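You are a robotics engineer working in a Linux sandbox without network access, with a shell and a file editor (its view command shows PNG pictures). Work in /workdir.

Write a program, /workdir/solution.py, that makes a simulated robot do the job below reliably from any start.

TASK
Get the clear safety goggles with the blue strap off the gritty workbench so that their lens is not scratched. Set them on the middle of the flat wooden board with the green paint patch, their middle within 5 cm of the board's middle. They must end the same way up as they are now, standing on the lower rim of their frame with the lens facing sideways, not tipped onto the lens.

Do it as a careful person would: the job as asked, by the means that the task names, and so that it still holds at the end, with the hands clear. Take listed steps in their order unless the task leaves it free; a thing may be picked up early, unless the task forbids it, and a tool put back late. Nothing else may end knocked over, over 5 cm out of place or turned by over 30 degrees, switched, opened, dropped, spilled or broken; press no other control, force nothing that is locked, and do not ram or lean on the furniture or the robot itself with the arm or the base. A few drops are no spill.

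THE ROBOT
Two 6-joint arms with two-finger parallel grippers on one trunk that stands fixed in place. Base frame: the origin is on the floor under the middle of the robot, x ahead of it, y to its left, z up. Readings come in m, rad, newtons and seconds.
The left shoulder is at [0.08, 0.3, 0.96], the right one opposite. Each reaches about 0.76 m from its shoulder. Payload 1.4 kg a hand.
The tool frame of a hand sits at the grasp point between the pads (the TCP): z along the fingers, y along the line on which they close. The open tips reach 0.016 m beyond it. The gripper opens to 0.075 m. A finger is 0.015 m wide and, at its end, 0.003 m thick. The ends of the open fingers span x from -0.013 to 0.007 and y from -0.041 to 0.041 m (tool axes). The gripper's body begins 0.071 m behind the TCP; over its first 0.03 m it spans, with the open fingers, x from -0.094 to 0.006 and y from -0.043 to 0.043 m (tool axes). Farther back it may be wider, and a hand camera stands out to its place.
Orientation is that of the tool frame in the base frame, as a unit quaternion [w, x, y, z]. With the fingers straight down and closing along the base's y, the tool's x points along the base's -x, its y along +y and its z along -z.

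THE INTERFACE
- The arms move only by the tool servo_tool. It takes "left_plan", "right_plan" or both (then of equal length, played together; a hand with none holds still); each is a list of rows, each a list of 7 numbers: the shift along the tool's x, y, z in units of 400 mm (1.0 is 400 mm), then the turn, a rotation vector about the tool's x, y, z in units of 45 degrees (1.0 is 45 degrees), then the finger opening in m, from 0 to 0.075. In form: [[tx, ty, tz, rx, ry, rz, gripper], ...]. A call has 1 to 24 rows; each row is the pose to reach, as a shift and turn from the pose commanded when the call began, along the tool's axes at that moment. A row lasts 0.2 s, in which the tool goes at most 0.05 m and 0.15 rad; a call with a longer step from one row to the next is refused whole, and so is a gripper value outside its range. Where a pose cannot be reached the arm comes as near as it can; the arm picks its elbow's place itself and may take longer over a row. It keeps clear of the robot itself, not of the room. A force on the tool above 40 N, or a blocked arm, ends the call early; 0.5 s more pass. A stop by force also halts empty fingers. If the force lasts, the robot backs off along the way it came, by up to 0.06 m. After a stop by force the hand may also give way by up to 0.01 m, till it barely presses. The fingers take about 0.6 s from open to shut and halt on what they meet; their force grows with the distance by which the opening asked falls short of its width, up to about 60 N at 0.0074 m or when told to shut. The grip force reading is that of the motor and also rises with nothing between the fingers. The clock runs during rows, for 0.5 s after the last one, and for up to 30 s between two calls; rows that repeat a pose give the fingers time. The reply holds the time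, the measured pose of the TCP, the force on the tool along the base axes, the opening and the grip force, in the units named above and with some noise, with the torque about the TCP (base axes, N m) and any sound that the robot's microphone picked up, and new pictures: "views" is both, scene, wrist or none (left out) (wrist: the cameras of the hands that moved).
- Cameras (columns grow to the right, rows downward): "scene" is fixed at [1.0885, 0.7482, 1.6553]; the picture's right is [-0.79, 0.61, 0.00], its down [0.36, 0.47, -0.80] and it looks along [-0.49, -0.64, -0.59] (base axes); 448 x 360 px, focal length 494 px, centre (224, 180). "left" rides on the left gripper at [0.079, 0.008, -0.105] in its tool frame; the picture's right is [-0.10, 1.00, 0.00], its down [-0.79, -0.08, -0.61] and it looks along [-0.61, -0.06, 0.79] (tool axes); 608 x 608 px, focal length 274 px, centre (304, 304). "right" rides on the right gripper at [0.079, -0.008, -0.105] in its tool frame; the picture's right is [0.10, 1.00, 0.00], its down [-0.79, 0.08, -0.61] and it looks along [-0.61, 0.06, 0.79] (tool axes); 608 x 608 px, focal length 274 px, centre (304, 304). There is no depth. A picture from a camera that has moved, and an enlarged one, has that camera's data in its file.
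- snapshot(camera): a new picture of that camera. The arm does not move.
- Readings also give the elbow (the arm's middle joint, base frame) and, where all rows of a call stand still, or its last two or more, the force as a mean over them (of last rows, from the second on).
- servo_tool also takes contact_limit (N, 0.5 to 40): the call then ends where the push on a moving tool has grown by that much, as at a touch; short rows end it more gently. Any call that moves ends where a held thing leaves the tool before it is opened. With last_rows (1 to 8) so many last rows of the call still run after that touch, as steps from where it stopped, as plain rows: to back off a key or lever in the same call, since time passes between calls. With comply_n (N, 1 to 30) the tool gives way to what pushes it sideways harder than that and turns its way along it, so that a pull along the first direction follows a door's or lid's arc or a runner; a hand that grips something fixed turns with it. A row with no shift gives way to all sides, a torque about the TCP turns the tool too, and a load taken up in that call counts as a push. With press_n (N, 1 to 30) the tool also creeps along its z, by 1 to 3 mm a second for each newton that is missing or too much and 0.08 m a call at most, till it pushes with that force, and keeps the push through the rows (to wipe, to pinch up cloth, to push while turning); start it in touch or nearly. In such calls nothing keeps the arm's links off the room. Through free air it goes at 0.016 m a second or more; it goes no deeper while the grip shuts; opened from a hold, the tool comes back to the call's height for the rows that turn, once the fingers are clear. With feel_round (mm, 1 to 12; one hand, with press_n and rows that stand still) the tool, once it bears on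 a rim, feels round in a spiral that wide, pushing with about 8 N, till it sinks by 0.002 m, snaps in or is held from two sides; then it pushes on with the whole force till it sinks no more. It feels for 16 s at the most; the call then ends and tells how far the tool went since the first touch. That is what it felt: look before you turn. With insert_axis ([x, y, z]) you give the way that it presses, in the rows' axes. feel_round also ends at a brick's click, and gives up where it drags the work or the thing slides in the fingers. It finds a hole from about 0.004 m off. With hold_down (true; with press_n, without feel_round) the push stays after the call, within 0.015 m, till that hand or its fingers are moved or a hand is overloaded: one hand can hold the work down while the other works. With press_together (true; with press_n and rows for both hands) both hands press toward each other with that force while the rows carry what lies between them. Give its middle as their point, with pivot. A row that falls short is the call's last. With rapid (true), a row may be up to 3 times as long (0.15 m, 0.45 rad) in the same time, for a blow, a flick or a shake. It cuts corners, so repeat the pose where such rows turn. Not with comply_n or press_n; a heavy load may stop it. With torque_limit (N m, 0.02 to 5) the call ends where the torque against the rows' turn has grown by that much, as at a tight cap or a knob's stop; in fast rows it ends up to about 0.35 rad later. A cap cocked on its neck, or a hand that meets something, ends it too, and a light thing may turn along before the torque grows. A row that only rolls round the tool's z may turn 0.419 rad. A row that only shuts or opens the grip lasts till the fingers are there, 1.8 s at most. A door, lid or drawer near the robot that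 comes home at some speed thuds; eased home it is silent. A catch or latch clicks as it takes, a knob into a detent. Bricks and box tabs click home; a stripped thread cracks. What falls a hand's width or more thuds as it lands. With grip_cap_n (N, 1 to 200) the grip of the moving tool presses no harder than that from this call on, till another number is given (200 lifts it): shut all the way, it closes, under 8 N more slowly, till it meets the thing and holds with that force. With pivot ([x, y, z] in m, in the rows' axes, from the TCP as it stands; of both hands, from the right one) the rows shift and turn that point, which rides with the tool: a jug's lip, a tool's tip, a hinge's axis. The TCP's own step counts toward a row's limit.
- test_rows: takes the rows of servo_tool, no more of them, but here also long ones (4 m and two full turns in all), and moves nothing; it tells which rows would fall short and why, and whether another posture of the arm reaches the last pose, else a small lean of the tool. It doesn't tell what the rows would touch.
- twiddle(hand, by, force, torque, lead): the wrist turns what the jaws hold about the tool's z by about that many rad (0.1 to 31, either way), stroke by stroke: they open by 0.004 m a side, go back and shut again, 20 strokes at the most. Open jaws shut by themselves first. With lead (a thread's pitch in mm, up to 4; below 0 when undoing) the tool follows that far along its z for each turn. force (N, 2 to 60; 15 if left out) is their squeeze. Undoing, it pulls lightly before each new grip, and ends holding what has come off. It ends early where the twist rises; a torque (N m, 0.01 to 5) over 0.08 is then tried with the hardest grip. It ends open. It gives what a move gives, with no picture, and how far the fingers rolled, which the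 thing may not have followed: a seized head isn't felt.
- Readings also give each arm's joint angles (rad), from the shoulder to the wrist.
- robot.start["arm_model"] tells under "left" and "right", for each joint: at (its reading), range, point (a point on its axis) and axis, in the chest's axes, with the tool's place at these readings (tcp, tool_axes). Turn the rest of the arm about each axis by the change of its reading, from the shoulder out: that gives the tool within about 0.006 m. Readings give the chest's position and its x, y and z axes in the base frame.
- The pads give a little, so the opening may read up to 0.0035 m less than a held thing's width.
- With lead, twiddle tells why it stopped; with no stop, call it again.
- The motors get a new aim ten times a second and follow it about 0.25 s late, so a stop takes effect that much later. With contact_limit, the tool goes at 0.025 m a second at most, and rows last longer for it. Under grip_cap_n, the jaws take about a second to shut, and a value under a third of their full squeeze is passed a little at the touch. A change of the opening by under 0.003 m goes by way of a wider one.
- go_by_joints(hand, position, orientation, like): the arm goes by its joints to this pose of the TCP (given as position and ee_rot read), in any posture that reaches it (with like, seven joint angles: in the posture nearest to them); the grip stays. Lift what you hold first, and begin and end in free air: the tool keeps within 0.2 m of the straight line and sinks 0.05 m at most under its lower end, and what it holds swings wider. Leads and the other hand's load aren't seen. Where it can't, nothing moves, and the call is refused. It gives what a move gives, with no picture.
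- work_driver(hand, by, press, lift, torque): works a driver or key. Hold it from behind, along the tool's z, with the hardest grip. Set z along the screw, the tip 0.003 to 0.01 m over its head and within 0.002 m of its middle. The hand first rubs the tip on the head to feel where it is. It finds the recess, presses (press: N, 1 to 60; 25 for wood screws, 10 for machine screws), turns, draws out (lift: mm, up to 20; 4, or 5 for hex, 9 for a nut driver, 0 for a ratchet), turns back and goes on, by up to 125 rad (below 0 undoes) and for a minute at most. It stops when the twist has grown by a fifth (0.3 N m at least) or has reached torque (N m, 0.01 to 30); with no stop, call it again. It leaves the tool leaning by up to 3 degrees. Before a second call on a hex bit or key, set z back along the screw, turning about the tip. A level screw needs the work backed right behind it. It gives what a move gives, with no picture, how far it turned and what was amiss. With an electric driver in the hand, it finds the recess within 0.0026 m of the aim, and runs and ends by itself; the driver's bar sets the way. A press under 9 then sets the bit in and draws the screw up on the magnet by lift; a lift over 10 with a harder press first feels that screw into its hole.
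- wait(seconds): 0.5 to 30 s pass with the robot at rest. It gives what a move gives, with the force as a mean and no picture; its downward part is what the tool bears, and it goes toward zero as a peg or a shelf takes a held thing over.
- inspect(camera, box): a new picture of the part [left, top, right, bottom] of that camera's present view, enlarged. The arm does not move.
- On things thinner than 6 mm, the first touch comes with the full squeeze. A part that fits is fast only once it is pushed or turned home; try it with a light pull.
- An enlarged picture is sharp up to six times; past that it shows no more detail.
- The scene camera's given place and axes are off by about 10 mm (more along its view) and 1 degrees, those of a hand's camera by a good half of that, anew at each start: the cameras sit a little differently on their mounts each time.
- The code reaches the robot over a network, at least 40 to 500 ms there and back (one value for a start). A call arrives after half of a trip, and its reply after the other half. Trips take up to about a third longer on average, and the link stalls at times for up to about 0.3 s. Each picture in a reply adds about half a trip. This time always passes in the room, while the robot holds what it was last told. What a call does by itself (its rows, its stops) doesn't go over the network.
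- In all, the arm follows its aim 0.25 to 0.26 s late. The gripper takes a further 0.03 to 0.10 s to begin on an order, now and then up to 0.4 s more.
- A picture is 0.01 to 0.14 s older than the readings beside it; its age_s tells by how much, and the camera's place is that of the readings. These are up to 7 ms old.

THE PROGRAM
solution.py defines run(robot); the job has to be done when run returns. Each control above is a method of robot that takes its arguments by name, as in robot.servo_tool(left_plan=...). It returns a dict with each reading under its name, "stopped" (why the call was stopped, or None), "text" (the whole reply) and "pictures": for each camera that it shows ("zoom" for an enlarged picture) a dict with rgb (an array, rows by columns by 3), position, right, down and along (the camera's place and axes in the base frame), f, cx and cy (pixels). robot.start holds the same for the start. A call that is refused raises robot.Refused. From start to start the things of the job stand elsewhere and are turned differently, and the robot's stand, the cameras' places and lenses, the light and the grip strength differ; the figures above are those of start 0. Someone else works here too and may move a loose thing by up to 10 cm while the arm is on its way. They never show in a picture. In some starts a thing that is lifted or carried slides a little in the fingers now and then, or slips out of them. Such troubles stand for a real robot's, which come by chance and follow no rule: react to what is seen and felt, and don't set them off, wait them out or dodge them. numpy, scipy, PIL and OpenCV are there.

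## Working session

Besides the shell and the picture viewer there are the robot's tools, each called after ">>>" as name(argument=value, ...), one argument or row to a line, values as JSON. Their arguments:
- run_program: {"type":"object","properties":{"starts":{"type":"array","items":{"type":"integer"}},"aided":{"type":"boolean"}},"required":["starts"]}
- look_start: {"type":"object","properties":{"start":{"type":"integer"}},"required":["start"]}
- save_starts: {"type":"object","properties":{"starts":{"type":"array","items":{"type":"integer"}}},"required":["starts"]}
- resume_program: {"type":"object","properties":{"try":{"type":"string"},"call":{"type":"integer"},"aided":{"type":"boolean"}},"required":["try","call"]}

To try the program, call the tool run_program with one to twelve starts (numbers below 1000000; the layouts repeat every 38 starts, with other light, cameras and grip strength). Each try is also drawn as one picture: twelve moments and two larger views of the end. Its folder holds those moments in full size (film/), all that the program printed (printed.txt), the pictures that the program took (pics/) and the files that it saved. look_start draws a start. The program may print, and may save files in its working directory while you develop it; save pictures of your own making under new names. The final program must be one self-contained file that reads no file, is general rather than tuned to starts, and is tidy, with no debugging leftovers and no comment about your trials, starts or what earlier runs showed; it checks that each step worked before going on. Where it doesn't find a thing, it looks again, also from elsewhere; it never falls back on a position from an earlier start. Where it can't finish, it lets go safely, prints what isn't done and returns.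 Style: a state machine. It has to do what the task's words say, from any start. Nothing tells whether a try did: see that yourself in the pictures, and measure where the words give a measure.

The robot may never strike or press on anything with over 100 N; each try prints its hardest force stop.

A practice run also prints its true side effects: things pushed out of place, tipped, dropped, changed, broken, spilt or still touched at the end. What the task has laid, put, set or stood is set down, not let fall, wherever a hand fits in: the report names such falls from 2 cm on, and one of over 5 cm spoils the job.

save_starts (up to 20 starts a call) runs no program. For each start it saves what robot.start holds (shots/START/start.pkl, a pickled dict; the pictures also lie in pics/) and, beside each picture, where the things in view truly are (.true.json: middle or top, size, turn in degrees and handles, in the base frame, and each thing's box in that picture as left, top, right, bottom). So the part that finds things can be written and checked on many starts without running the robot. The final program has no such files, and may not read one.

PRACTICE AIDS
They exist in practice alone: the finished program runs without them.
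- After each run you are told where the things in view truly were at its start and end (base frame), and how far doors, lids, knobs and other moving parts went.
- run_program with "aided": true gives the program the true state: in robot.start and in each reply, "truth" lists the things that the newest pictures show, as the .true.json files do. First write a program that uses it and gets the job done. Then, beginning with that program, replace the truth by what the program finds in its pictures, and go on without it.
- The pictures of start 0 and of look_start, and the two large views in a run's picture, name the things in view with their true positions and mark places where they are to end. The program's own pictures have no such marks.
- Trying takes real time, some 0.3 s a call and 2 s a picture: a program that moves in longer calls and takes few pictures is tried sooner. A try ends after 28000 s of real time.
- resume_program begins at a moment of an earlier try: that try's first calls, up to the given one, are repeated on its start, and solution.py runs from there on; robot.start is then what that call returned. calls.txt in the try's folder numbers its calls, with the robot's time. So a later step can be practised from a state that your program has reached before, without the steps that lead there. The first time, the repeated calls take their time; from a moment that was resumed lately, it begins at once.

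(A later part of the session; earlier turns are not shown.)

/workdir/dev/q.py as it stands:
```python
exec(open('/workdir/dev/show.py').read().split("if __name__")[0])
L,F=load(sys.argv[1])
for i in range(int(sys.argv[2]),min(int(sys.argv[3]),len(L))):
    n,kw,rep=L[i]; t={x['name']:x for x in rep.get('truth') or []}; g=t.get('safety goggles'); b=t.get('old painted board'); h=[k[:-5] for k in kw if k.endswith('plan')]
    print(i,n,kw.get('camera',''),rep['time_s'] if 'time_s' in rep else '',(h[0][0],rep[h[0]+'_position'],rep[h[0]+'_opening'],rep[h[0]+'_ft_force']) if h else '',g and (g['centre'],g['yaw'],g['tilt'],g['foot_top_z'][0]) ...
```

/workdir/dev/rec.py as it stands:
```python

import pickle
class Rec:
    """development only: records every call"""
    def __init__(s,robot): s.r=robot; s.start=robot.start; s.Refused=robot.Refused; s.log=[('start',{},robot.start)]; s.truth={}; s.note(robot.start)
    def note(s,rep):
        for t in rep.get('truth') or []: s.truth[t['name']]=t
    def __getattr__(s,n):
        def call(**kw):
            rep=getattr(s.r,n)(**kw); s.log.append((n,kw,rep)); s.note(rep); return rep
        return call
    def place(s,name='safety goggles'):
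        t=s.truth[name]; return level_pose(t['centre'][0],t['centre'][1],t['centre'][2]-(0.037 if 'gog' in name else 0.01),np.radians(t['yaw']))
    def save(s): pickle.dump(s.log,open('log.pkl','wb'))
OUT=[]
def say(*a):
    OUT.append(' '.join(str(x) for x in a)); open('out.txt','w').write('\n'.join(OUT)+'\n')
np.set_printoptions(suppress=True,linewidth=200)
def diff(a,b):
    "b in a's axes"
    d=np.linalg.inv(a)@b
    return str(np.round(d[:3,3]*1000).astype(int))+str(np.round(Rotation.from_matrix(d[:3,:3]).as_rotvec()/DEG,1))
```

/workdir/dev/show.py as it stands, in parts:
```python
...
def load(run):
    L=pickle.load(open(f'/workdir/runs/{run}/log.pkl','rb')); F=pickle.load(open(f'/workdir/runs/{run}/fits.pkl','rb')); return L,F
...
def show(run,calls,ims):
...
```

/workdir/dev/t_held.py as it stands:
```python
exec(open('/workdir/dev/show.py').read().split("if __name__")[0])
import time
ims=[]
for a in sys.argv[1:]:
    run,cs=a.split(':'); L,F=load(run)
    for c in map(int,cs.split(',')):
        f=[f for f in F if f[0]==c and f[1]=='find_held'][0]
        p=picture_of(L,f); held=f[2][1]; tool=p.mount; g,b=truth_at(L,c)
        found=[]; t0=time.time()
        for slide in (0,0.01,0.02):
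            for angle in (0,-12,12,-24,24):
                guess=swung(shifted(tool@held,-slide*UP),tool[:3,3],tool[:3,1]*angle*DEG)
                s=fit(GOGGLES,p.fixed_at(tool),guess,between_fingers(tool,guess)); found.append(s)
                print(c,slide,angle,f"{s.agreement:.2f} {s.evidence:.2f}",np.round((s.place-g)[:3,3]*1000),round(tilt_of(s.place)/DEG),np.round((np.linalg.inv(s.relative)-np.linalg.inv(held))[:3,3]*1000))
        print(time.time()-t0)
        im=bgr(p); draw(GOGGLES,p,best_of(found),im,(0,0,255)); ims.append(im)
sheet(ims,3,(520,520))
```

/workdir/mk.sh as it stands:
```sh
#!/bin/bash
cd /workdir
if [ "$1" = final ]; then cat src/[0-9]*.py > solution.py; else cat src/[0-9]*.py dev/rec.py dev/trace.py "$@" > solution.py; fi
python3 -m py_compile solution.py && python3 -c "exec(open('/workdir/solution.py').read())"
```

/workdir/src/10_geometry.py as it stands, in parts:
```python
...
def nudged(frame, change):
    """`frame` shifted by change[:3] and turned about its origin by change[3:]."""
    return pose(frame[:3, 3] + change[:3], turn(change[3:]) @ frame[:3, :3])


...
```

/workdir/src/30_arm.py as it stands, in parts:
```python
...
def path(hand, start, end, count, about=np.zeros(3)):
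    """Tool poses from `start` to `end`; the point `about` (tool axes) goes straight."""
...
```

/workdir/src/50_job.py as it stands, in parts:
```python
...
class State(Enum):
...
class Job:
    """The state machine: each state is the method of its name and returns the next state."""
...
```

>>> run_program(
  starts=[26,28,29,30],
  aided=true,
)

```text
start 26: the program ran to its end; ended at 206 s after 134 calls; force stops 0; side effects: none; picture: runs/015_start26/film.png
truly, at the start (base frame, m): safety goggles middle [0.482, 0.006, 0.897], turned -25.0 degrees; old painted board middle [0.508, 0.22, 0.87], turned 95.0 degrees; pine block middle [0.705, -0.285, 0.895], turned -90.0 degrees; right screw middle [0.705, -0.085, 0.909], turned to 0.0 degrees (shut -1080.0, open 0.0); oak chisel middle [0.438, 0.666, 0.901], turned 21.0 degrees; beech block with a brass plate middle [0.705, -0.045, 0.883], turned -90.0 degrees; oilstone middle [0.702, 0.23, 0.876], turned -90.0 degrees; orange pliers middle [0.461, 0.694, 0.899], turned -155.0 degrees; tool tub middle [0.434, 0.7, 0.902], turned -90.0 degrees; left screw thread middle [0.705, -0.005, 0.91], slid to -0.0075 (shut -0.008, open 0.0); left screw middle [0.705, -0.005, 0.917], turned to -1080.0 degrees (shut -1080.0, open 0.0); oil can middle [0.55, -0.32, 0.533], turned 70.0 degrees; brick middle [0.55, -0.08, 0.537], turned -86.0 degrees; mortise chisel middle [0.51, 0.7, 0.888], turned -162.0 degrees
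truly, at the end (base frame, m): safety goggles middle [0.509, 0.246, 0.917], turned 64.0 degrees; old painted board middle [0.508, 0.22, 0.87], turned 95.0 degrees; split chisel handle middle [0.365, 0.621, 0.884], turned 6.0 degrees; big screwdriver middle [0.405, 0.592, 0.896], turned -172.0 degrees; long chisel middle [0.448, 0.592, 0.887], turned 180.0 degrees; ash tool handle middle [0.313, 0.682, 0.896], turned -78.0 degrees; maroon screwdriver middle [0.426, 0.612, 0.889], turned -172.0 degrees; wide chisel middle [0.435, 0.646, 0.882], turned 178.0 degrees; stubby screwdriver middle [0.341, 0.718, 0.886], turned 97.0 degrees; oak chisel middle [0.438, 0.666, 0.901], turned 21.0 degrees; small chisel middle [0.397, 0.67, 0.869], turned -178.0 degrees; broken chisel handle middle [0.388, 0.687, 0.877], turned -173.0 degrees; orange pliers middle [0.461, 0.694, 0.899], turned -155.0 degrees; orange pliers handle middle [0.444, 0.694, 0.898], turned to 0.0 degrees (shut 0.0, open 28.0); tool tub middle [0.434, 0.7, 0.902], turned -90.0 degrees; long-nose pliers handle middle [0.402, 0.722, 0.879], turned to -0.0 degrees (shut 0.0, open 28.0)
truly, parts that move: right screw turns from -1080 (shut) to 0 (open) degrees: 0 at the start, 0 to 0 on the way, 0 at the end; left screw thread slides from -8 (shut) to 0 (open) mm: -7.5 at the start, -7.5 to -7.5 on the way, -7.5 at the end; left screw turns from -1080 (shut) to 0 (open) degrees: -1080 at the start, -1080 to -1080 on the way, -1080 at the end; nail slides from 0 (shut) to 29 (open) mm: 0 at the start, 0 to 0 on the way, 0 at the end; orange pliers handle turns from 0 (shut) to 28 (open) degrees: 0 at the start, 0 to 0 on the way, 0 at the end; long-nose pliers handle turns from 0 (shut) to 28 (open) degrees: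 -0 at the start, -0 to -0 on the way, -0 at the end
Done: the goggles stand on the middle of the board.

start 28: the program ran to its end; ended at 165 s after 120 calls; force stops 0; side effects: none; picture: runs/015_start28/film.png
truly, at the start (base frame, m): safety goggles middle [0.456, -0.19, 0.897], turned -62.0 degrees; old painted board middle [0.44, 0.184, 0.87], turned -114.0 degrees; mortar lump middle [0.613, -0.415, 0.865], turned -40.0 degrees; mortar lump middle [0.632, -0.353, 0.864], turned -90.0 degrees; mortar lump middle [0.614, -0.586, 0.865], turned 10.0 degrees; pine block middle [0.655, -0.235, 0.895], turned -90.0 degrees; bent pin middle [0.665, -0.238, 0.937], turned -90.0 degrees; oilstone middle [0.652, 0.28, 0.876], turned -90.0 degrees; nail middle [0.655, -0.18, 0.946], slid to 0.0 (shut 0.0, open 0.029); chalked brick middle [0.73, -0.52, 0.9], turned -90.0 degrees; brick cutting tray middle [0.73, -0.52, 0.882], turned -90.0 degrees; sanding block middle [0.745, -0.305, 0.875], turned -88.0 degrees; paring chisel middle [0.735, 0.26, 0.87], turned 84.0 degrees; left screw thread middle [0.655, 0.045, 0.91], slid to -0.0075 (shut -0.008, open 0.0); left screw middle [0.655, 0.045, 0.917], turned to -1080.0 degrees (shut -1080.0, open 0.0); centre punch middle [0.748, -0.165, 0.865], turned -66.0 degrees
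truly, at the end (base frame, m): safety goggles middle [0.437, 0.16, 0.917], turned 96.0 degrees; old painted board middle [0.44, 0.184, 0.87], turned -114.0 degrees; long chisel middle [0.398, 0.642, 0.887], turned 180.0 degrees; ash tool handle middle [0.263, 0.732, 0.896], turned -78.0 degrees; clear screwdriver middle [0.468, 0.672, 0.893], turned 172.0 degrees; vice jaw middle [0.353, -0.78, 0.93], slid to 0.0 (shut 0.0, open 0.08); tool tub middle [0.384, 0.75, 0.902], turned -90.0 degrees; mortar lump middle [0.613, -0.415, 0.865], turned -40.0 degrees; rusty bolster middle [0.412, 0.776, 0.906], turned 178.0 degrees; beech tool handle middle [0.296, 0.829, 0.9], turned -8.0 degrees; narrow chisel middle [0.388, 0.8, 0.88], turned -178.0 degrees; mortar lump middle [0.632, -0.353, 0.864], turned -90.0 degrees; mortar lump middle [0.614, -0.586, 0.865], turned 10.0 degrees; grey bolster middle [0.5, 0.764, 0.914], turned -99.0 degrees; striped screwdriver middle [0.257, 0.857, 0.93], turned 175.0 degrees
truly, parts that move: nail slides from 0 (shut) to 29 (open) mm: 0 at the start, 0 to 0 on the way, 0 at the end; left screw thread slides from -8 (shut) to 0 (open) mm: -7.5 at the start, -7.5 to -7.5 on the way, -7.5 at the end; left screw turns from -1080 (shut) to 0 (open) degrees: -1080 at the start, -1080 to -1080 on the way, -1080 at the end; right screw turns from -1080 (shut) to 0 (open) degrees: 0 at the start, 0 to 0 on the way, 0 at the end; vice jaw slides from 0 (shut) to 80 (open) mm: 0 at the start, 0 to 0 on the way, 0 at the end
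Done: the goggles stand on the middle of the board.

start 29: the program ran to its end; ended at 80 s after 56 calls; force stops 0; side effects: none; picture: runs/015_start29/film.png
truly, at the start (base frame, m): safety goggles middle [0.413, -0.062, 0.897], turned -84.0 degrees; old painted board middle [0.477, 0.193, 0.87], turned -14.0 degrees; pine block middle [0.655, -0.285, 0.895], turned -90.0 degrees; oilstone middle [0.652, 0.23, 0.876], turned -90.0 degrees; right screw middle [0.655, -0.085, 0.909], turned to 0.0 degrees (shut -1080.0, open 0.0); paring chisel middle [0.735, 0.21, 0.87], turned 84.0 degrees; wedge carton middle [0.721, 0.443, 0.918], turned -111.0 degrees; beech block with a brass plate middle [0.655, -0.045, 0.883], turned -90.0 degrees; oak chisel middle [0.388, 0.666, 0.901], turned 21.0 degrees; left screw thread middle [0.655, -0.005, 0.91], slid to -0.0075 (shut -0.008, open 0.0); left screw middle [0.655, -0.005, 0.917], turned to -1080.0 degrees (shut -1080.0, open 0.0); tool tub middle [0.384, 0.7, 0.902], turned -90.0 degrees; ash tool handle middle [0.263, 0.682, 0.896], turned -78.0 degrees; mortise chisel middle [0.46, 0.7, 0.888], turned -162.0 degrees; stubby screwdriver middle [0.291, 0.718, 0.886], turned 97.0 degrees; grey bolster middle [0.5, 0.714, 0.914], turned -99.0 degrees
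truly, at the end (base frame, m): safety goggles middle [0.463, 0.199, 0.917], turned 16.0 degrees; old painted board middle [0.477, 0.193, 0.87], turned -14.0 degrees; big screwdriver middle [0.355, 0.592, 0.896], turned -172.0 degrees; long chisel middle [0.398, 0.592, 0.887], turned 180.0 degrees; ash tool handle middle [0.263, 0.682, 0.896], turned -78.0 degrees; oak chisel middle [0.388, 0.666, 0.901], turned 21.0 degrees; stubby screwdriver middle [0.291, 0.718, 0.886], turned 97.0 degrees; orange pliers middle [0.411, 0.694, 0.899], turned -155.0 degrees; tool tub middle [0.384, 0.7, 0.902], turned -90.0 degrees; clear screwdriver middle [0.468, 0.622, 0.893], turned 172.0 degrees; rusty bolster middle [0.412, 0.726, 0.906], turned 178.0 degrees; mortise chisel middle [0.46, 0.7, 0.888], turned -162.0 degrees; beech tool handle middle [0.296, 0.779, 0.9], turned -8.0 degrees; weathered packer middle [0.3, 0.777, 0.874], turned 179.0 degrees; narrow chisel middle [0.388, 0.75, 0.88], turned -178.0 degrees; striped screwdriver middle [0.257, 0.807, 0.93], turned 175.0 degrees
truly, parts that move: right screw turns from -1080 (shut) to 0 (open) degrees: 0 at the start, 0 to 0 on the way, 0 at the end; left screw thread slides from -8 (shut) to 0 (open) mm: -7.5 at the start, -7.5 to -7.5 on the way, -7.5 at the end; left screw turns from -1080 (shut) to 0 (open) degrees: -1080 at the start, -1080 to -1080 on the way, -1080 at the end; nail slides from 0 (shut) to 29 (open) mm: 0 at the start, 0 to 0 on the way, 0 at the end; vice jaw slides from 0 (shut) to 80 (open) mm: 0 at the start, 0 to 0 on the way, 0 at the end; orange pliers handle turns from 0 (shut) to 28 (open) degrees: 0 at the start, 0 to 0 on the way, 0 at the end
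Done: the goggles stand on the middle of the board.

start 30: the program ran to its end; ended at 102 s after 89 calls; force stops 0; side effects: none; picture: runs/015_start30/film.png
truly, at the start (base frame, m): safety goggles middle [0.382, -0.155, 0.897], turned -172.0 degrees; old painted board middle [0.419, 0.242, 0.87], turned -47.0 degrees; pine block middle [0.605, -0.235, 0.895], turned -90.0 degrees; nail middle [0.605, -0.18, 0.946], slid to 0.0 (shut 0.0, open 0.029); sanding block middle [0.695, -0.305, 0.875], turned -88.0 degrees; oilstone middle [0.602, 0.28, 0.876], turned -90.0 degrees; mortar lump middle [0.564, -0.586, 0.865], turned 10.0 degrees; right screw middle [0.605, -0.035, 0.909], turned to 0.0 degrees (shut -1080.0, open 0.0); chalked brick middle [0.68, -0.52, 0.9], turned -90.0 degrees; brick cutting tray middle [0.68, -0.52, 0.882], turned -90.0 degrees; beech block with a brass plate middle [0.605, 0.005, 0.883], turned -90.0 degrees; left screw thread middle [0.605, 0.045, 0.91], slid to -0.0075 (shut -0.008, open 0.0); left screw middle [0.605, 0.045, 0.917], turned to -1080.0 degrees (shut -1080.0, open 0.0); wedge carton middle [0.671, 0.493, 0.918], turned -111.0 degrees; greasy sprocket middle [0.808, -0.18, 0.87], turned -90.0 degrees; ultrasonic bath timer knob middle [0.841, -0.284, 0.892], turned to 0.0 degrees (shut 0.0, open 270.0)
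truly, at the end (base frame, m): safety goggles middle [0.437, 0.225, 0.917], turned 162.0 degrees; old painted board middle [0.419, 0.242, 0.87], turned -47.0 degrees; mortar lump middle [0.563, -0.415, 0.865], turned -40.0 degrees; orange pliers handle middle [0.344, 0.744, 0.898], turned to 0.0 degrees (shut 0.0, open 28.0); tool tub middle [0.334, 0.75, 0.902], turned -90.0 degrees; vice jaw middle [0.303, -0.78, 0.93], slid to 0.0 (shut 0.0, open 0.08); vice screw bar middle [0.228, -0.78, 0.906], turned to 0.0 degrees (shut 0.0, open 200.0); mortar lump middle [0.582, -0.353, 0.864], turned -90.0 degrees; rusty bolster middle [0.362, 0.776, 0.906], turned 178.0 degrees; mortar lump middle [0.564, -0.586, 0.865], turned 10.0 degrees; grey bolster middle [0.45, 0.764, 0.914], turned -99.0 degrees; narrow chisel middle [0.338, 0.8, 0.88], turned -178.0 degrees; beech tool handle middle [0.246, 0.829, 0.9], turned -8.0 degrees; pine block middle [0.605, -0.235, 0.895], turned -90.0 degrees; oilstone middle [0.602, 0.28, 0.876], turned -90.0 degrees; striped screwdriver middle [0.207, 0.857, 0.93], turned 175.0 degrees
truly, parts that move: nail slides from 0 (shut) to 29 (open) mm: 0 at the start, 0 to 0 on the way, 0 at the end; right screw turns from -1080 (shut) to 0 (open) degrees: 0 at the start, 0 to 0 on the way, 0 at the end; left screw thread slides from -8 (shut) to 0 (open) mm: -7.5 at the start, -7.5 to -7.5 on the way, -7.5 at the end; left screw turns from -1080 (shut) to 0 (open) degrees: -1080 at the start, -1080 to -1080 on the way, -1080 at the end; ultrasonic bath timer knob turns from 0 (shut) to 270 (open) degrees: 0 at the start, 0 to 0 on the way, 0 at the end; vice jaw slides from 0 (shut) to 80 (open) mm: 0 at the start, 0 to 0 on the way,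 0 at the end; vice screw bar turns from 0 (shut) to 200 (open) degrees: 0 at the start, 0 to 0 on the way, 0 at the end; orange pliers handle turns from 0 (shut) to 28 (open) degrees: 0 at the start, 0 to 0 on the way, 0 at the end
Done: the goggles stand on the middle of the board.
```

```bash
cd /workdir && for s in 26 28 29 30; do grep -E "^(aim|lower|check|abandon|recover)" runs/015_start$s/out.txt | cut -c1-170; echo; done
```

```text
aim>ABANDON c38 b- g- g0.88*0.8 b1.00*0.9 <r 0.46 [-42  -5  -5] 7d t0/3> | g[ 1  1 -5] 1d t0/3 z43 err[-0.1  3.3  0.2]
abandon>SURVEY c42  | g[-4 -9  3] -1d t1/1 z0
aim>CARRY c76 b0.79*0.9 | g[ 1 -5 -9] -2d t0/2 z46 err[1.6 3.3 0.3]
aim>LOWER c82 b0.97*0.9 | g[ 2 -3 -8] -1d t0/2 z45 err[1.5 3.7 0.3]
lower>LIFT c88 h0/0 b0.99*0.9 | g[ 2 -3 -2] -1d t0/2 z27 rel[15 -1 27] -30d lobes-5
aim>LOWER c97 b1.00*0.9 | g[ 2 -4  1] -1d t0/2 z39 err[1.9 3.8 0.3]
lower>RELEASE c103 h0/0 b1.00*0.9 | g[ 2 -3  0] -1d t1/3 z22 rel[27 -3 22] -30d lobes7
check>SURVEY c123 g1.00 b- g1.00 b- g0.96 b- g0.88 b- 9s | g[ 2 -2  0] 0d t0/0 z20 rel[26 -3 20] -31d lobes5
check>DONE c133 g1.00 b1.00*0.9 <r 1.00 [-3  3  1] -0d t1/0> | g[ 8 -4  1] -0d t1/0 z20 rel[26 -3 20] -31d lobes5

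aim>LOWER c32 b0.78 | g[ 3 -3 -3] -3d t1/1 z42 err[0.2 1.8 0.2]
lower>LIFT c45 h0/0 b- g0.98 b0.90 <l 0.98 [  1 -10  -1] -1d t1/1> | g[-7  3 -1] -5d t1/1 z22 rel[22  0 22] 28d lobes3
aim>LOWER c53 b0.89 | g[-4  0 -3] -5d t1/1 z40 err[ 1.   1.3 -2.2]
lower>LIFT c65 h0/0 b- g0.97 b1.00 <l 0.97 [ 1 -9  0] -1d t1/1> | g[-11   4   0] -6d t1/1 z22 rel[21 -2 22] 28d lobes2
aim>LOWER c75 b0.89 | g[-9  1 -3] -6d t1/1 z37 err[ 0.8  1.4 -2.7]
lower>LIFT c88 h0/0 b- g0.97 b1.00 <l 0.98 [  2 -20  -1] 0d t2/1> | g[ 7  4 -1] -4d t2/1 z24 rel[20 -1 24] 28d lobes1
aim>LOWER c97 b0.89 | g[ 8  2 -3] -4d t0/1 z39 err[ 0.8  0.  -1.5]
lower>RELEASE c110 h0/0 b- g0.99 b1.00 <l 0.99 [  3 -13  -2] -1d t1/1> | g[-1  3 -2] -5d t1/1 z24 rel[21  6 24] 30d lobes1
check>DONE c119 g1.00 b1.00 <r 1.00 [3 2 0] 0d t0/0> | g[20  2  0] -4d t0/0 z20 rel[23  7 20] 30d lobes3

aim>LOWER c30 b1.00*0.9 | g[-1 -5  0] -1d t1/2 z45 err[-0.3 -0.2  0.9]
lower>RELEASE c42 h0/0 b- g0.89 b0.91*0.9 <r 0.98 [ 0 -3  0] 0d t2/2> | g[ 2 -4  0] 1d t2/2 z21 rel[-15   2  21] 30d lobes5
check>DONE c55 g0.98 b- g1.00 b0.96 <l 1.00 [-3  1  1] 0d t1/1> | g[9 0 1] 0d t1/1 z20 rel[-15   2  20] 30d lobes5

aim>LOWER c28  | g[-3 11  2] 2d t0/3 z36 err[-1.5  1.1 -0.3]
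lower>RELEASE c32 h1/0 | g[-1 11  2] 1d t2/1 z1 rel[ 207 -203    1] 26d lobes190
aim>CARRY c66 b0.99 | g[-4  4 -2] 3d t1/2 z38 err[ 1.3 -3.   0.1]
aim>LOWER c73 b0.99*0.9 | g[-4  4 -1] 2d t0/1 z40 err[ 1.  -3.   0.1]
lower>RELEASE c80 h1/0 b1.00 | g[-4  4 -1] 3d t1/1 z21 rel[26  3 21] 29d lobes7
check>DONE c88 g1.00 b1.00 <r 1.00 [ 3 -3  2] -1d t2/0> | g[ 1 14  2] 3d t2/0 z20 rel[25  2 20] 29d lobes5
```

```bash
cd /workdir && cat > dev/moved.py <<'EOF'

_sv=Job.survey
def _sv2(self):
    r=_sv(self)
    if self.rounds==1 and r is State.PLAN:
        rng=np.random.default_rng(int(self.board[1,3]*1e6)%1000)
        d=np.array([rng.uniform(-0.01,0.03),rng.choice([-1,1])*rng.uniform(0.06,0.1),0,0,0,rng.uniform(-0.5,0.5)])
        self.board=nudged(self.board,d); say('MOVED',np.round(d,3))
    return r
Job.survey=_sv2
EOF
./mk.sh dev/moved.py && echo ok
```

```text
ok
```

>>> run_program(
  starts=[31,32,33,35],
  aided=true,
)

```text
start 31: the program ran to its end; ended at 84 s after 73 calls; force stops 0; side effects: none; picture: runs/016_start31/film.png
truly, at the start (base frame, m): safety goggles middle [0.382, -0.192, 0.897], turned -169.0 degrees; old painted board middle [0.399, 0.212, 0.87], turned -153.0 degrees; oilstone middle [0.602, 0.23, 0.876], turned -90.0 degrees; paring chisel middle [0.685, 0.21, 0.87], turned 84.0 degrees; wedge carton middle [0.671, 0.443, 0.918], turned -111.0 degrees; pine block middle [0.605, -0.285, 0.895], turned -90.0 degrees; bent pin middle [0.615, -0.288, 0.937], turned -90.0 degrees; marked pine rail middle [0.765, 0.2, 0.88], turned -90.0 degrees; mortar lump middle [0.564, -0.636, 0.865], turned 10.0 degrees; nail middle [0.605, -0.23, 0.946], slid to 0.0 (shut 0.0, open 0.029); left screw middle [0.605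, -0.005, 0.917], turned to -1080.0 degrees (shut -1080.0, open 0.0); chalked brick middle [0.68, -0.57, 0.9], turned -90.0 degrees; brick cutting tray middle [0.68, -0.57, 0.882], turned -90.0 degrees; beech block with a brass plate middle [0.605, -0.045, 0.883], turned -90.0 degrees; centre punch middle [0.698, -0.215, 0.865], turned -66.0 degrees; burred cold chisel middle [0.752, -0.3, 0.87], turned -95.0 degrees
truly, at the end (base frame, m): safety goggles middle [0.382, 0.204, 0.917], turned 177.0 degrees; old painted board middle [0.399, 0.212, 0.87], turned -153.0 degrees; big screwdriver middle [0.305, 0.592, 0.896], turned -172.0 degrees; wide chisel middle [0.335, 0.646, 0.882], turned 178.0 degrees; oak chisel middle [0.338, 0.666, 0.901], turned 21.0 degrees; ash tool handle middle [0.213, 0.682, 0.896], turned -78.0 degrees; stubby screwdriver middle [0.241, 0.718, 0.886], turned 97.0 degrees; orange pliers middle [0.361, 0.694, 0.899], turned -155.0 degrees; tool tub middle [0.334, 0.7, 0.902], turned -90.0 degrees; long-nose pliers middle [0.316, 0.72, 0.881], turned -146.0 degrees; rusty bolster middle [0.362, 0.726, 0.906], turned 178.0 degrees; mortise chisel middle [0.41, 0.7, 0.888], turned -162.0 degrees; mortar lump middle [0.563, -0.465, 0.865], turned -40.0 degrees; grey bolster middle [0.45, 0.714, 0.914], turned -99.0 degrees; narrow chisel middle [0.338, 0.75, 0.88], turned -178.0 degrees; weathered packer middle [0.25, 0.777, 0.874], turned 179.0 degrees
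truly, parts that move: nail slides from 0 (shut) to 29 (open) mm: 0 at the start, 0 to 0 on the way, 0 at the end; left screw turns from -1080 (shut) to 0 (open) degrees: -1080 at the start, -1080 to -1080 on the way, -1080 at the end; right screw turns from -1080 (shut) to 0 (open) degrees: 0 at the start, 0 to 0 on the way, 0 at the end; left screw thread slides from -8 (shut) to 0 (open) mm: -7.5 at the start, -7.5 to -7.5 on the way, -7.5 at the end; vice jaw slides from 0 (shut) to 80 (open) mm: 0 at the start, 0 to 0 on the way, 0 at the end; vice screw bar turns from 0 (shut) to 200 (open) degrees: 0 at the start, 0 to 0 on the way, 0 at the end
Done: the goggles stand on the middle of the board.

start 32: the program ran to its end; ended at 167 s after 105 calls; force stops 0; side effects: none; picture: runs/016_start32/film.png
truly, at the start (base frame, m): safety goggles middle [0.44, -0.232, 0.897], turned -77.0 degrees; old painted board middle [0.449, 0.27, 0.87], turned 93.0 degrees; pine block middle [0.655, -0.285, 0.895], turned -90.0 degrees; bent pin middle [0.665, -0.288, 0.937], turned -90.0 degrees; mortar lump middle [0.614, -0.636, 0.865], turned 10.0 degrees; nail middle [0.655, -0.23, 0.946], slid to 0.0 (shut 0.0, open 0.029); oilstone middle [0.652, 0.23, 0.876], turned -90.0 degrees; sanding block middle [0.745, -0.355, 0.875], turned -88.0 degrees; chalked brick middle [0.73, -0.57, 0.9], turned -90.0 degrees; brick cutting tray middle [0.73, -0.57, 0.882], turned -90.0 degrees; tool tub middle [0.384, 0.7, 0.902], turned -90.0 degrees; centre punch middle [0.748, -0.215, 0.865], turned -66.0 degrees; right screw middle [0.655, -0.085, 0.909], turned to 0.0 degrees (shut -1080.0, open 0.0); vice jaw middle [0.353, -0.83, 0.93],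 slid to 0.0 (shut 0.0, open 0.08); oil can middle [0.5, -0.32, 0.533], turned 70.0 degrees; vice screw bar middle [0.278, -0.83, 0.906], turned to 0.0 degrees (shut 0.0, open 200.0)
truly, at the end (base frame, m): safety goggles middle [0.451, 0.294, 0.917], turned 63.0 degrees; old painted board middle [0.449, 0.27, 0.87], turned 93.0 degrees; tool tub middle [0.384, 0.7, 0.902], turned -90.0 degrees; grey bolster middle [0.5, 0.714, 0.914], turned -99.0 degrees; mortar lump middle [0.613, -0.465, 0.865], turned -40.0 degrees; black screwdriver middle [0.421, 0.788, 0.913], turned -180.0 degrees; vice screw bar middle [0.278, -0.83, 0.906], turned to 0.0 degrees (shut 0.0, open 200.0); mortar lump middle [0.632, -0.403, 0.864], turned -90.0 degrees; vice jaw middle [0.353, -0.83, 0.93], slid to 0.0 (shut 0.0, open 0.08)
truly, parts that move: nail slides from 0 (shut) to 29 (open) mm: 0 at the start, 0 to 0 on the way, 0 at the end; right screw turns from -1080 (shut) to 0 (open) degrees: 0 at the start, 0 to 0 on the way, 0 at the end; vice jaw slides from 0 (shut) to 80 (open) mm: 0 at the start, 0 to 0 on the way, 0 at the end; vice screw bar turns from 0 (shut) to 200 (open) degrees: 0 at the start, 0 to 0 on the way, 0 at the end; left screw turns from -1080 (shut) to 0 (open) degrees: -1080 at the start, -1080 to -1080 on the way, -1080 at the end; left screw thread slides from -8 (shut) to 0 (open) mm: -7.5 at the start, -7.5 to -7.5 on the way, -7.5 at the end
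LOWER was cut short: stopped in row 3 (left hand): the held thing left the tool; the commanded pose is now the measured one
Done: the goggles stand on the middle of the board.

start 33: the program ran to its end; ended at 73 s after 56 calls; force stops 0; side effects: none; picture: runs/016_start33/film.png
truly, at the start (base frame, m): safety goggles middle [0.417, -0.228, 0.897], turned 42.0 degrees; old painted board middle [0.38, 0.099, 0.87], turned -150.0 degrees; oilstone middle [0.602, 0.23, 0.876], turned -90.0 degrees; mortar lump middle [0.563, -0.465, 0.865], turned -40.0 degrees; paring chisel middle [0.685, 0.21, 0.87], turned 84.0 degrees; wedge carton middle [0.671, 0.443, 0.918], turned -111.0 degrees; mortar lump middle [0.582, -0.403, 0.864], turned -90.0 degrees; marked pine rail middle [0.765, 0.2, 0.88], turned -90.0 degrees; brick cutting tray middle [0.68, -0.57, 0.882], turned -90.0 degrees; chalked brick middle [0.68, -0.57, 0.9], turned -90.0 degrees; tool tub middle [0.334, 0.7, 0.902], turned -90.0 degrees; beech block with a brass plate middle [0.605, -0.045, 0.883], turned -90.0 degrees; grey bolster middle [0.45, 0.714, 0.914], turned -99.0 degrees; ash tool handle middle [0.213, 0.682, 0.896], turned -78.0 degrees; pine block middle [0.605, -0.285, 0.895], turned -90.0 degrees; bent pin middle [0.615, -0.288, 0.937], turned -90.0 degrees
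truly, at the end (base frame, m): safety goggles middle [0.363, 0.096, 0.917], turned 59.0 degrees; old painted board middle [0.38, 0.099, 0.87], turned -150.0 degrees; big screwdriver middle [0.305, 0.592, 0.896], turned -172.0 degrees; wide chisel middle [0.335, 0.646, 0.882], turned 178.0 degrees; oak chisel middle [0.338, 0.666, 0.901], turned 21.0 degrees; ash tool handle middle [0.213, 0.682, 0.896], turned -78.0 degrees; tool tub middle [0.334, 0.7, 0.902], turned -90.0 degrees; rusty bolster middle [0.362, 0.726, 0.906], turned 178.0 degrees; mortar lump middle [0.563, -0.465, 0.865], turned -40.0 degrees; grey bolster middle [0.45, 0.714, 0.914], turned -99.0 degrees; mortar lump middle [0.582, -0.403, 0.864], turned -90.0 degrees; black screwdriver middle [0.371, 0.788, 0.913], turned -180.0 degrees; pine block middle [0.605, -0.285, 0.895], turned -90.0 degrees; nail middle [0.605, -0.23, 0.946], slid to 0.0 (shut 0.0, open 0.029); mortar lump middle [0.564, -0.636, 0.865], turned 10.0 degrees; oilstone middle [0.602, 0.23, 0.876], turned -90.0 degrees
truly, parts that move: nail slides from 0 (shut) to 29 (open) mm: 0 at the start, 0 to 0 on the way, 0 at the end; right screw turns from -1080 (shut) to 0 (open) degrees: 0 at the start, 0 to 0 on the way, 0 at the end; left screw turns from -1080 (shut) to 0 (open) degrees: -1080 at the start, -1080 to -1080 on the way, -1080 at the end; left screw thread slides from -8 (shut) to 0 (open) mm: -7.5 at the start, -7.5 to -7.5 on the way, -7.5 at the end
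Done: the goggles stand on the middle of the board.

start 35: the program ran to its end; ended at 161 s after 102 calls; force stops 0; side effects: none; picture: runs/016_start35/film.png
truly, at the start (base frame, m): safety goggles middle [0.485, -0.114, 0.897], turned 175.0 degrees; old painted board middle [0.495, 0.249, 0.87], turned -165.0 degrees; pine block middle [0.655, -0.285, 0.895], turned -90.0 degrees; big screwdriver middle [0.355, 0.592, 0.896], turned -172.0 degrees; right screw middle [0.655, -0.085, 0.909], turned to 0.0 degrees (shut -1080.0, open 0.0); oilstone middle [0.652, 0.23, 0.876], turned -90.0 degrees; beech block with a brass plate middle [0.655, -0.045, 0.883], turned -90.0 degrees; oak chisel middle [0.388, 0.666, 0.901], turned 21.0 degrees; ash tool handle middle [0.263, 0.682, 0.896], turned -78.0 degrees; left screw thread middle [0.655, -0.005, 0.91], slid to -0.0075 (shut -0.008, open 0.0); left screw middle [0.655, -0.005, 0.917], turned to -1080.0 degrees (shut -1080.0, open 0.0); orange pliers middle [0.411, 0.694, 0.899], turned -155.0 degrees; tool tub middle [0.384, 0.7, 0.902], turned -90.0 degrees; oil can middle [0.5, -0.32, 0.533], turned 70.0 degrees; brick middle [0.5, -0.08, 0.537], turned -86.0 degrees; chalked brick middle [0.73, -0.57, 0.9], turned -90.0 degrees
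truly, at the end (base frame, m): safety goggles middle [0.514, 0.258, 0.917], turned -130.0 degrees; old painted board middle [0.495, 0.249, 0.87], turned -165.0 degrees; big screwdriver middle [0.355, 0.592, 0.896], turned -172.0 degrees; ash tool handle middle [0.263, 0.682, 0.896], turned -78.0 degrees; oak chisel middle [0.388, 0.666, 0.901], turned 21.0 degrees; stubby screwdriver middle [0.291, 0.718, 0.886], turned 97.0 degrees; orange pliers middle [0.411, 0.694, 0.899], turned -155.0 degrees; tool tub middle [0.384, 0.7, 0.902], turned -90.0 degrees; rusty bolster middle [0.412, 0.726, 0.906], turned 178.0 degrees; mortise chisel middle [0.46, 0.7, 0.888], turned -162.0 degrees; beech tool handle middle [0.296, 0.779, 0.9], turned -8.0 degrees; weathered packer middle [0.3, 0.777, 0.874], turned 179.0 degrees; striped screwdriver middle [0.257, 0.807, 0.93], turned 175.0 degrees; cold chisel middle [0.503, 0.689, 0.886], turned -166.0 degrees; grey bolster middle [0.5, 0.714, 0.914], turned -99.0 degrees; red screwdriver middle [0.314, 0.799, 0.881], turned 173.0 degrees
truly, parts that move: right screw turns from -1080 (shut) to 0 (open) degrees: 0 at the start, 0 to 0 on the way, 0 at the end; left screw thread slides from -8 (shut) to 0 (open) mm: -7.5 at the start, -7.5 to -7.5 on the way, -7.5 at the end; left screw turns from -1080 (shut) to 0 (open) degrees: -1080 at the start, -1080 to -1080 on the way, -1080 at the end; nail slides from 0 (shut) to 29 (open) mm: 0 at the start, 0 to 0 on the way, 0 at the end; vice screw bar turns from 0 (shut) to 200 (open) degrees: 0 at the start, 0 to 0 on the way, 0 at the end; vice jaw slides from 0 (shut) to 80 (open) mm: 0 at the start, 0 to 0 on the way, 0 at the end
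Done: the goggles stand on the middle of the board.
```

```bash
cd /workdir && for s in 31 32 33 35; do grep -E "^(aim|lower|check|abandon|recover|MOVED|plan)|right|left" runs/016_start$s/out.txt | cut -c1-170; echo; done
```

```text
MOVED [0.008 0.098 0.    0.    0.    0.427]
plan>APPROACH c8  | right a38aw l0 e0.20 w0.12 via[ 0.4  -0.03]
aim>LOWER c26 g- | g[ 2 -4 -2] -2d t0/1 z41 err[-0.3 -3.2  0.2]
lower>RELEASE c30 h0/0 | g[ 3 -6 -2] -3d t0/1 z1 rel[109 207   1] -44d lobes81
plan>APPROACH c37  | left a38aw l18 e0.20 w0.20 [-20   0  20] -30d
aim>LOWER c61 g0.94 b1.00 <s 0.94 [ 0  0 -2] 0d t2/3> | g[ 4 -5 -2] 0d t2/3 z40 err[ 0.1  2.8 -1.2]
lower>RELEASE c68 h2/1 g0.93 b0.99*0.9 <s 0.93 [ 0  1 -1] 0d t1/1> | g[ 5 -3 -1] -0d t1/1 z21 rel[20 -1 21] -30d lobes-0
check>DONE c73 g0.99 b0.99 <s 0.99 [2 2 0] -1d t2/0> | g[ 3 -4  0] -1d t2/0 z20 rel[19 -1 20] -30d lobes-1

MOVED [ 0.01   0.08   0.     0.     0.    -0.469]
plan>APPROACH c8  | right a-57aw l18 e0.20 w0.11 via[ 0.49 -0.04]
aim>LOWER c30 g0.94 b1.00 <s 0.95 [-4 -3 -4] -0d t1/2> | g[ 6 -4 -4] -0d t1/2 z43 err[-2.1  2.1  1.4]
lower>RELEASE c34 h0/1 | g[ 7 -5 -4] 0d t1/3 z4 rel[-302  -25    4] -53d lobes-334
plan>APPROACH c42  | left a38to l26 e0.20 w0.19 [20  0 20] -30d
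lower>EXC stopped in row 3 (left hand): the held thing left the tool; the comman c59  | g[-1  1  9] -1d t0/0 z0 rel[-300  -27    0] -52d lobes-331
recover>SURVEY c61  | g[-1  1  9] -1d t0/1 z0
plan>APPROACH c66  | left a38to l26 e0.20 w0.19 [20  0 20] -30d
aim>LOWER c87 g0.98 b0.73*0.9 <s 0.98 [-3  3 -3] 0d t2/2> | g[-1 -8 -3] 1d t2/2 z42 err[-0.6  0.2  1.8]
lower>RELEASE c99 h1/0 g0.98 b- b- g0.97 b- g0.99 b1.00*0.9 <r 0.98 [ 4  0 -3] -2d t1/1> | g[-1  6 -3] -0d t1/1 z21 rel[23 -3 21] -30d lobes3
check>DONE c105 g0.99 b0.98 <s 0.99 [ 1 -1  0] 0d t1/0> | g[4 1 0] 0d t1/0 z20 rel[24 -3 20] -30d lobes4

MOVED [ 0.016 -0.091  0.     0.     0.     0.353]
plan>APPROACH c16  | right a-38aw l9 e0.20 w0.20 [-20   0  20] 30d
aim>CARRY c37 g- b0.99 | g[-2  6 -1] 0d t1/1 z37 err[ 0.1  2.3 -0.6]
aim>LOWER c44 g- b1.00*0.6 | g[-5  7  0] -1d t0/1 z38 err[-0.4  2.2 -0.6]
lower>RELEASE c50 h0/0 g- b1.00*0.8 | g[-5  8 -1] -1d t0/0 z22 rel[16 -5 22] 29d lobes-4
check>DONE c56 g0.99 b1.00*0.9 <s 0.99 [1 3 0] 0d t1/1> | g[-4 10  0] -0d t1/1 z20 rel[16 -6 20] 29d lobes-3

MOVED [ 0.019 -0.097  0.     0.     0.     0.376]
plan>APPROACH c8  | right a13aw l40 e0.20 w0.13 [-20   0  20] -30d
aim>CARRY c29 g0.98 b1.00*0.9 <s 0.98 [-3  6  5] 1d t2/2> | g[  2 -21   5] -0d t2/2 z34 err[0.9 0.7 0.3]
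abandon>SURVEY c33  | g[  4 -24   6] 0d t0/1 z0
plan>APPROACH c38  | right a-38to l26 e0.20 w0.07 via[ 0.49 -0.02]
aim>LOWER c54 g0.93 b1.00 <s 0.93 [15 -1  2] -3d t1/1> | g[  5 -18   2] -0d t1/1 z37 err[ 1.6 -1.1 -0.4]
lower>RELEASE c58 h0/0 | g[  6 -20   1] -0d t0/0 z0 rel[ 72 243   0] -35d lobes49
plan>APPROACH c66  | left a48aw l26 e0.20 w0.19 [20  0 20] 30d
aim>LOWER c90 g0.99 b0.96*0.9 <s 0.99 [-1  4  2] -4d t2/3> | g[  5 -16   2] -5d t2/3 z37 err[-2.4  3.  -3.2]
lower>RELEASE c96 h1/2 g0.97 b0.97*0.9 <s 0.97 [-2  3  3] -4d t2/2> | g[  5 -11   3] -4d t2/2 z22 rel[-20  -4  22] 35d lobes3
check>DONE c102 g0.99 b0.99*0.9 <s 0.99 [-2  0  1] -4d t0/0> | g[ 4 -8  1] -4d t0/0 z20 rel[-21  -4  20] 35d lobes2
```

```bash
cd /workdir && sed -n 14,26p runs/016_start32/out.txt | cut -c1-170; python3 dev/q.py 016_start32 48 62; head -3 runs/016_start33/out.txt
```

```text
release>SURVEY c36  | g[ 8 -6  0] 0d t0/1 z0
survey>PLAN c42  | g[ 9 -1  0] -1d t0/1 z0 b[3 0 0] -0d
plan>APPROACH c42  | left a38to l26 e0.20 w0.19 [20  0 20] -30d
approach>DESCEND c44 g0.99 | g[ 6 -3  0] 1d t0/1 z0 err[ 0.7 -1.1 -0.4]
descend>GRIP c48 g1.00 g1.00 | g[ 0 -3  0] -2d t0/1 z0
grip>LIFT c50 h4/2 | g[ 0 -3  1] -4d t0/1 z0
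lift>CARRY c53 h10/3 | g[-5  2 14] -6d t3/8 z11
carry>LIFT c53  | g[-5  2 14] -6d t3/8 z11
lift>CARRY c56 h2/1 | g[-3  3 12] -5d t1/6 z24
carry>LOWER c56  | g[-3  3 12] -5d t1/6 z24
lower>EXC stopped in row 3 (left hand): the held thing left the tool; the comman c59  | g[-1  1  9] -1d t0/0 z0 rel[-300  -27    0] -52d lobes-331
recover>SURVEY c61  | g[-1  1  9] -1d t0/1 z0
survey>PLAN c66  | g[9 1 0] -1d t0/1 z0 b[-5 -5  0] 0d
48 snapshot left   ([0.489, -0.029, 0.897], 40.0, 1, 0.859) ([0.449, 0.27], 93.0)
49 servo_tool  85.8 ('l', [0.4848, 0.0501, 0.8839], 0.0039, [-1.2, 1.1, -0.1]) ([0.496, -0.029, 0.897], 45.0, 1, 0.859) ([0.449, 0.27], 93.0)
50 snapshot left   ([0.496, -0.029, 0.897], 45.0, 1, 0.859) ([0.449, 0.27], 93.0)
51 servo_tool  88.2 ('l', [0.4806, 0.0527, 0.9163], 0.0028, [-3.9, 3.0, -2.6]) ([0.49, -0.028, 0.905], 44.0, 7, 0.856) ([0.449, 0.27], 93.0)
52 servo_tool  89.4 ('l', [0.4848, 0.0503, 0.9219], 0.0032, [-0.8, 0.4, -0.5]) ([0.495, -0.031, 0.908], 45.0, 8, 0.854) ([0.449, 0.27], 93.0)
53 snapshot left   ([0.495, -0.031, 0.908], 45.0, 8, 0.854) ([0.449, 0.27], 93.0)
54 servo_tool  91.5 ('l', [0.4848, 0.0496, 0.9221], 0.003, [4.9, -3.5, -0.3]) ([0.494, -0.034, 0.91], 45.0, 7, 0.859) ([0.449, 0.27], 93.0)
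55 servo_tool  92.7 ('l', [0.4845, 0.0531, 0.9316], 0.003, [1.1, -0.2, -2.5]) ([0.494, -0.03, 0.921], 45.0, 6, 0.872) ([0.449, 0.27], 93.0)
56 snapshot left   ([0.494, -0.03, 0.921], 45.0, 6, 0.872) ([0.449, 0.27], 93.0)
57 servo_tool  95.2 ('l', [0.4859, 0.0522, 0.9069], 0.0031, [5.0, -3.8, 1.4]) ([0.495, -0.031, 0.901], 44.0, 3, 0.858) ([0.449, 0.27], 93.0)
58 servo_tool  96.4 ('l', [0.4841, 0.0537, 0.9031], 0.0029, [2.8, -1.1, -0.5]) ([0.492, -0.029, 0.899], 44.0, 2, 0.858) ([0.449, 0.27], 93.0)
59 servo_tool  97.7 ('l', [0.4857, 0.0531, 0.9027], 0.0, [-1.5, 0.9, -0.3]) ([0.492, -0.028, 0.897], 41.0, 0, 0.858) ([0.449, 0.27], 93.0)
60 servo_tool  99.7 ('l', [0.4847, 0.0536, 0.9029], 0.0299, [0.8, 0.0, -0.2]) ([0.492, -0.028, 0.897], 41.0, 1, 0.859) ([0.449, 0.27], 93.0)
61 servo_tool  102.3 ('l', [0.4859, 0.0538, 0.9967], 0.0299, [-2.0, 2.7, -1.4]) ([0.492, -0.028, 0.897], 41.0, 1, 0.859) ([0.449, 0.27], 93.0)
survey>PLAN c16 T0.46 T0.26 12s | g[2 4 0] 0d t0/1 z0 b[16  5  0] -1d
MOVED [ 0.016 -0.091  0.     0.     0.     0.353]
plan>APPROACH c16  | right a-38aw l9 e0.20 w0.20 [-20   0  20] 30d
```

```bash
cd /workdir && python3 dev/t_held.py 016_start32:50,53,56 | awk '$4>0.8 || NF<3'
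```

```text
50 0 0 1.00 1.00 [ 0. -3.  1.] 0 [-3.  2. -2.]
50 0 -12 1.00 1.00 [ 1. -3.  1.] 1 [-3.  2. -3.]
50 0 12 1.00 1.00 [-0. -4. -0.] 1 [-3.  2. -1.]
50 0.01 0 1.00 1.00 [ 1. -4. -2.] 1 [-3.  3.  1.]
50 0.01 12 1.00 1.00 [-1. -5. -3.] 3 [-3.  3.  2.]
0.9163117408752441
53 0 0 0.98 1.00 [-5.  2. 14.] 3 [ 2. -3.  9.]
53 0 -12 0.99 1.00 [-4.  2. 14.] 3 [ 2. -3.  9.]
53 0 12 0.97 1.00 [-8. -0. 11.] 5 [ 4. -3. 13.]
53 0.01 0 0.99 1.00 [-4.  1.  7.] 5 [ 2. -1. 15.]
53 0.01 -12 0.99 1.00 [-3.  2. 10.] 4 [ 1. -2. 12.]
53 0.01 12 0.98 1.00 [-5.  0.  8.] 5 [ 3. -1. 15.]
53 0.01 24 0.91 1.00 [-11.  -1.  10.] 8 [ 3. -2. 16.]
53 0.02 0 0.99 1.00 [-3.  1.  6.] 4 [ 1. -0. 17.]
53 0.02 -12 0.99 1.00 [-2.  1.  5.] 4 [ 1.  0. 17.]
53 0.02 12 0.99 1.00 [-4.  1.  7.] 4 [ 2. -1. 16.]
53 0.02 24 0.85 1.00 [-12.  -4.   8.] 11 [ 3. -0. 21.]
0.8585705757141113
56 0 0 0.98 1.00 [-3.  3. 12.] 1 [-1.  1.  1.]
56 0 -12 0.98 1.00 [-2.  3. 12.] 2 [-1.  1.  1.]
56 0 12 0.99 1.00 [-3.  3. 11.] 2 [-0.  1.  2.]
56 0 24 0.95 1.00 [-8.  1. 12.] 6 [-0.  1.  4.]
56 0.01 0 0.99 1.00 [-2.  3. 11.] 1 [-1.  1.  3.]
56 0.01 -12 0.99 1.00 [-1.  3. 10.] 1 [-1.  1.  3.]
56 0.01 12 0.98 1.00 [-4.  1.  9.] 4 [-1.  2.  6.]
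56 0.01 24 0.89 1.00 [-10.  -1.  10.] 10 [0. 2. 8.]
56 0.02 0 1.00 1.00 [-2.  1.  7.] 3 [-0.  2.  9.]
56 0.02 -12 1.00 1.00 [-0.  0.  6.] 2 [-1.  2. 10.]
56 0.02 12 0.95 1.00 [-5. -1.  7.] 7 [-1.  3. 11.]
0.8076059818267822
```

View /workdir/dev/a.png

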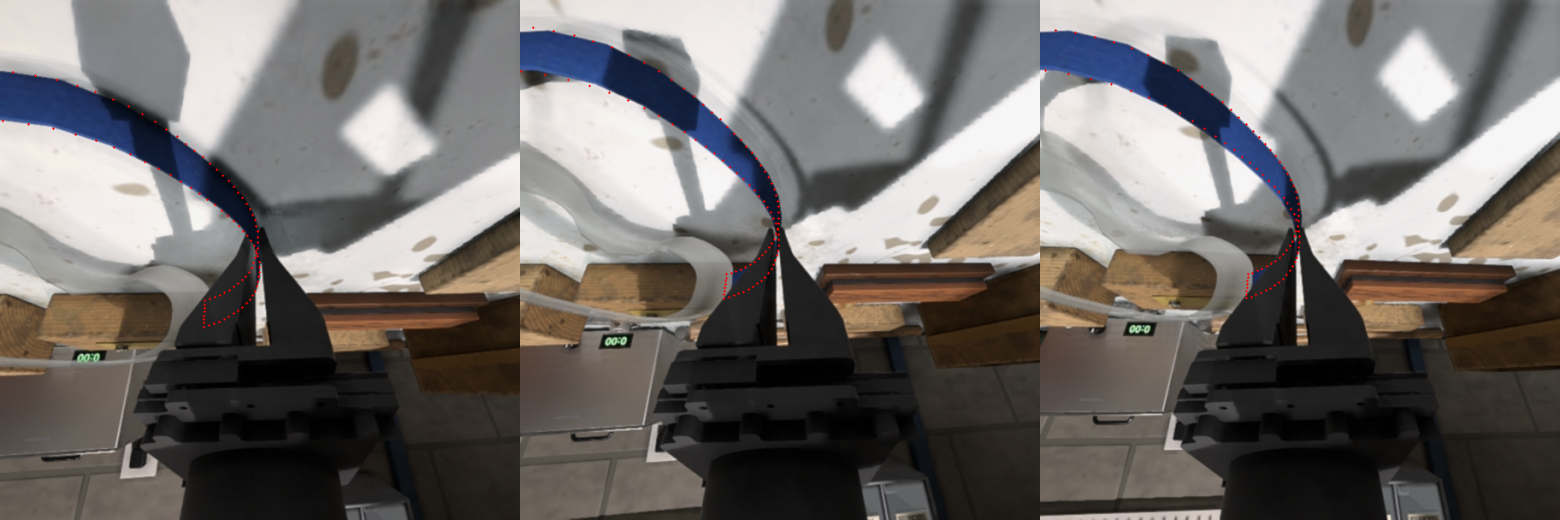

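```bash
cd /workdir && cat > dev/t_open.py <<'EOF'
exec(open('/workdir/dev/show.py').read().split("if __name__")[0])
for run in sys.argv[1:]:
    run=os.path.basename(run); L,F=load(run); seq=[]; out=[]
    for n,kw,rep in L:
        if n!='servo_tool': continue
        h=[k[:-5] for k in kw if k.endswith('plan')][0]
        if kw[h+'_plan'][-1][6]==0: seq.append(round(rep[h+'_opening']*1e4))
        elif seq and h==hh: out.append(seq); seq=[]
        if kw[h+'_plan'][-1][6]==0: hh=h
    print(run,' | '.join(f"{s[0]}:{min(s)}-{max(s)}"+(str(s[:14]) if min(s)<s[0]-4 else '') for s in out[:6]))
EOF
python3 dev/t_open.py runs/01[2-6]*
```

```text
012_start10 45:0-48[45, 45, 45, 45, 48, 48, 34, 34, 34, 0] | 48:48-48 | 43:43-43
012_start17 48:43-48[48, 44, 44, 47, 47, 47, 47, 47, 43, 43, 43, 43, 43]
012_start36 48:47-48
012_start6 38:38-39 | 44:43-44
013_start12 37:37-37
013_start14 49:40-49[49, 49, 49, 49, 40, 40, 40, 40, 40, 40, 40, 40, 40]
013_start15 45:42-45
013_start19 43:0-43[43, 0, 0] | 36:36-36
013_start20 37:37-37 | 48:48-50
013_start22 47:0-47[47, 0] | 47:37-47[47, 46, 38, 38, 38, 38, 38, 38, 38, 38, 38, 38, 38, 38] | 40:38-43 | 45:45-45
013_start24 45:44-45
013_start25 48:48-48 | 40:40-40
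013_start8 44:41-44 | 41:40-41
013_start9 49:48-49
014_start22 45:45-45
014_start23 41:1-41[41, 41, 41, 1] | 40:40-40 | 39:39-39
014_start26 41:40-41 | 46:45-46 | 42:42-42 | 43:41-43 | 40:40-40 | 47:47-47
014_start27 48:1-48[48, 48, 48, 48, 1] | 43:43-45
014_start28 43:43-43
015_start26 42:42-42 | 41:41-41
015_start28 46:45-46
015_start29 43:41-43
015_start30 48:48-48 | 40:39-40
016_start31 53:52-53 | 47:47-47
016_start32 49:49-49 | 39:0-39[39, 28, 32, 30, 30, 31, 29, 0] | 37:37-38
016_start33 46:46-46
016_start35 40:40-40 | 40:40-40 | 40:40-42
```

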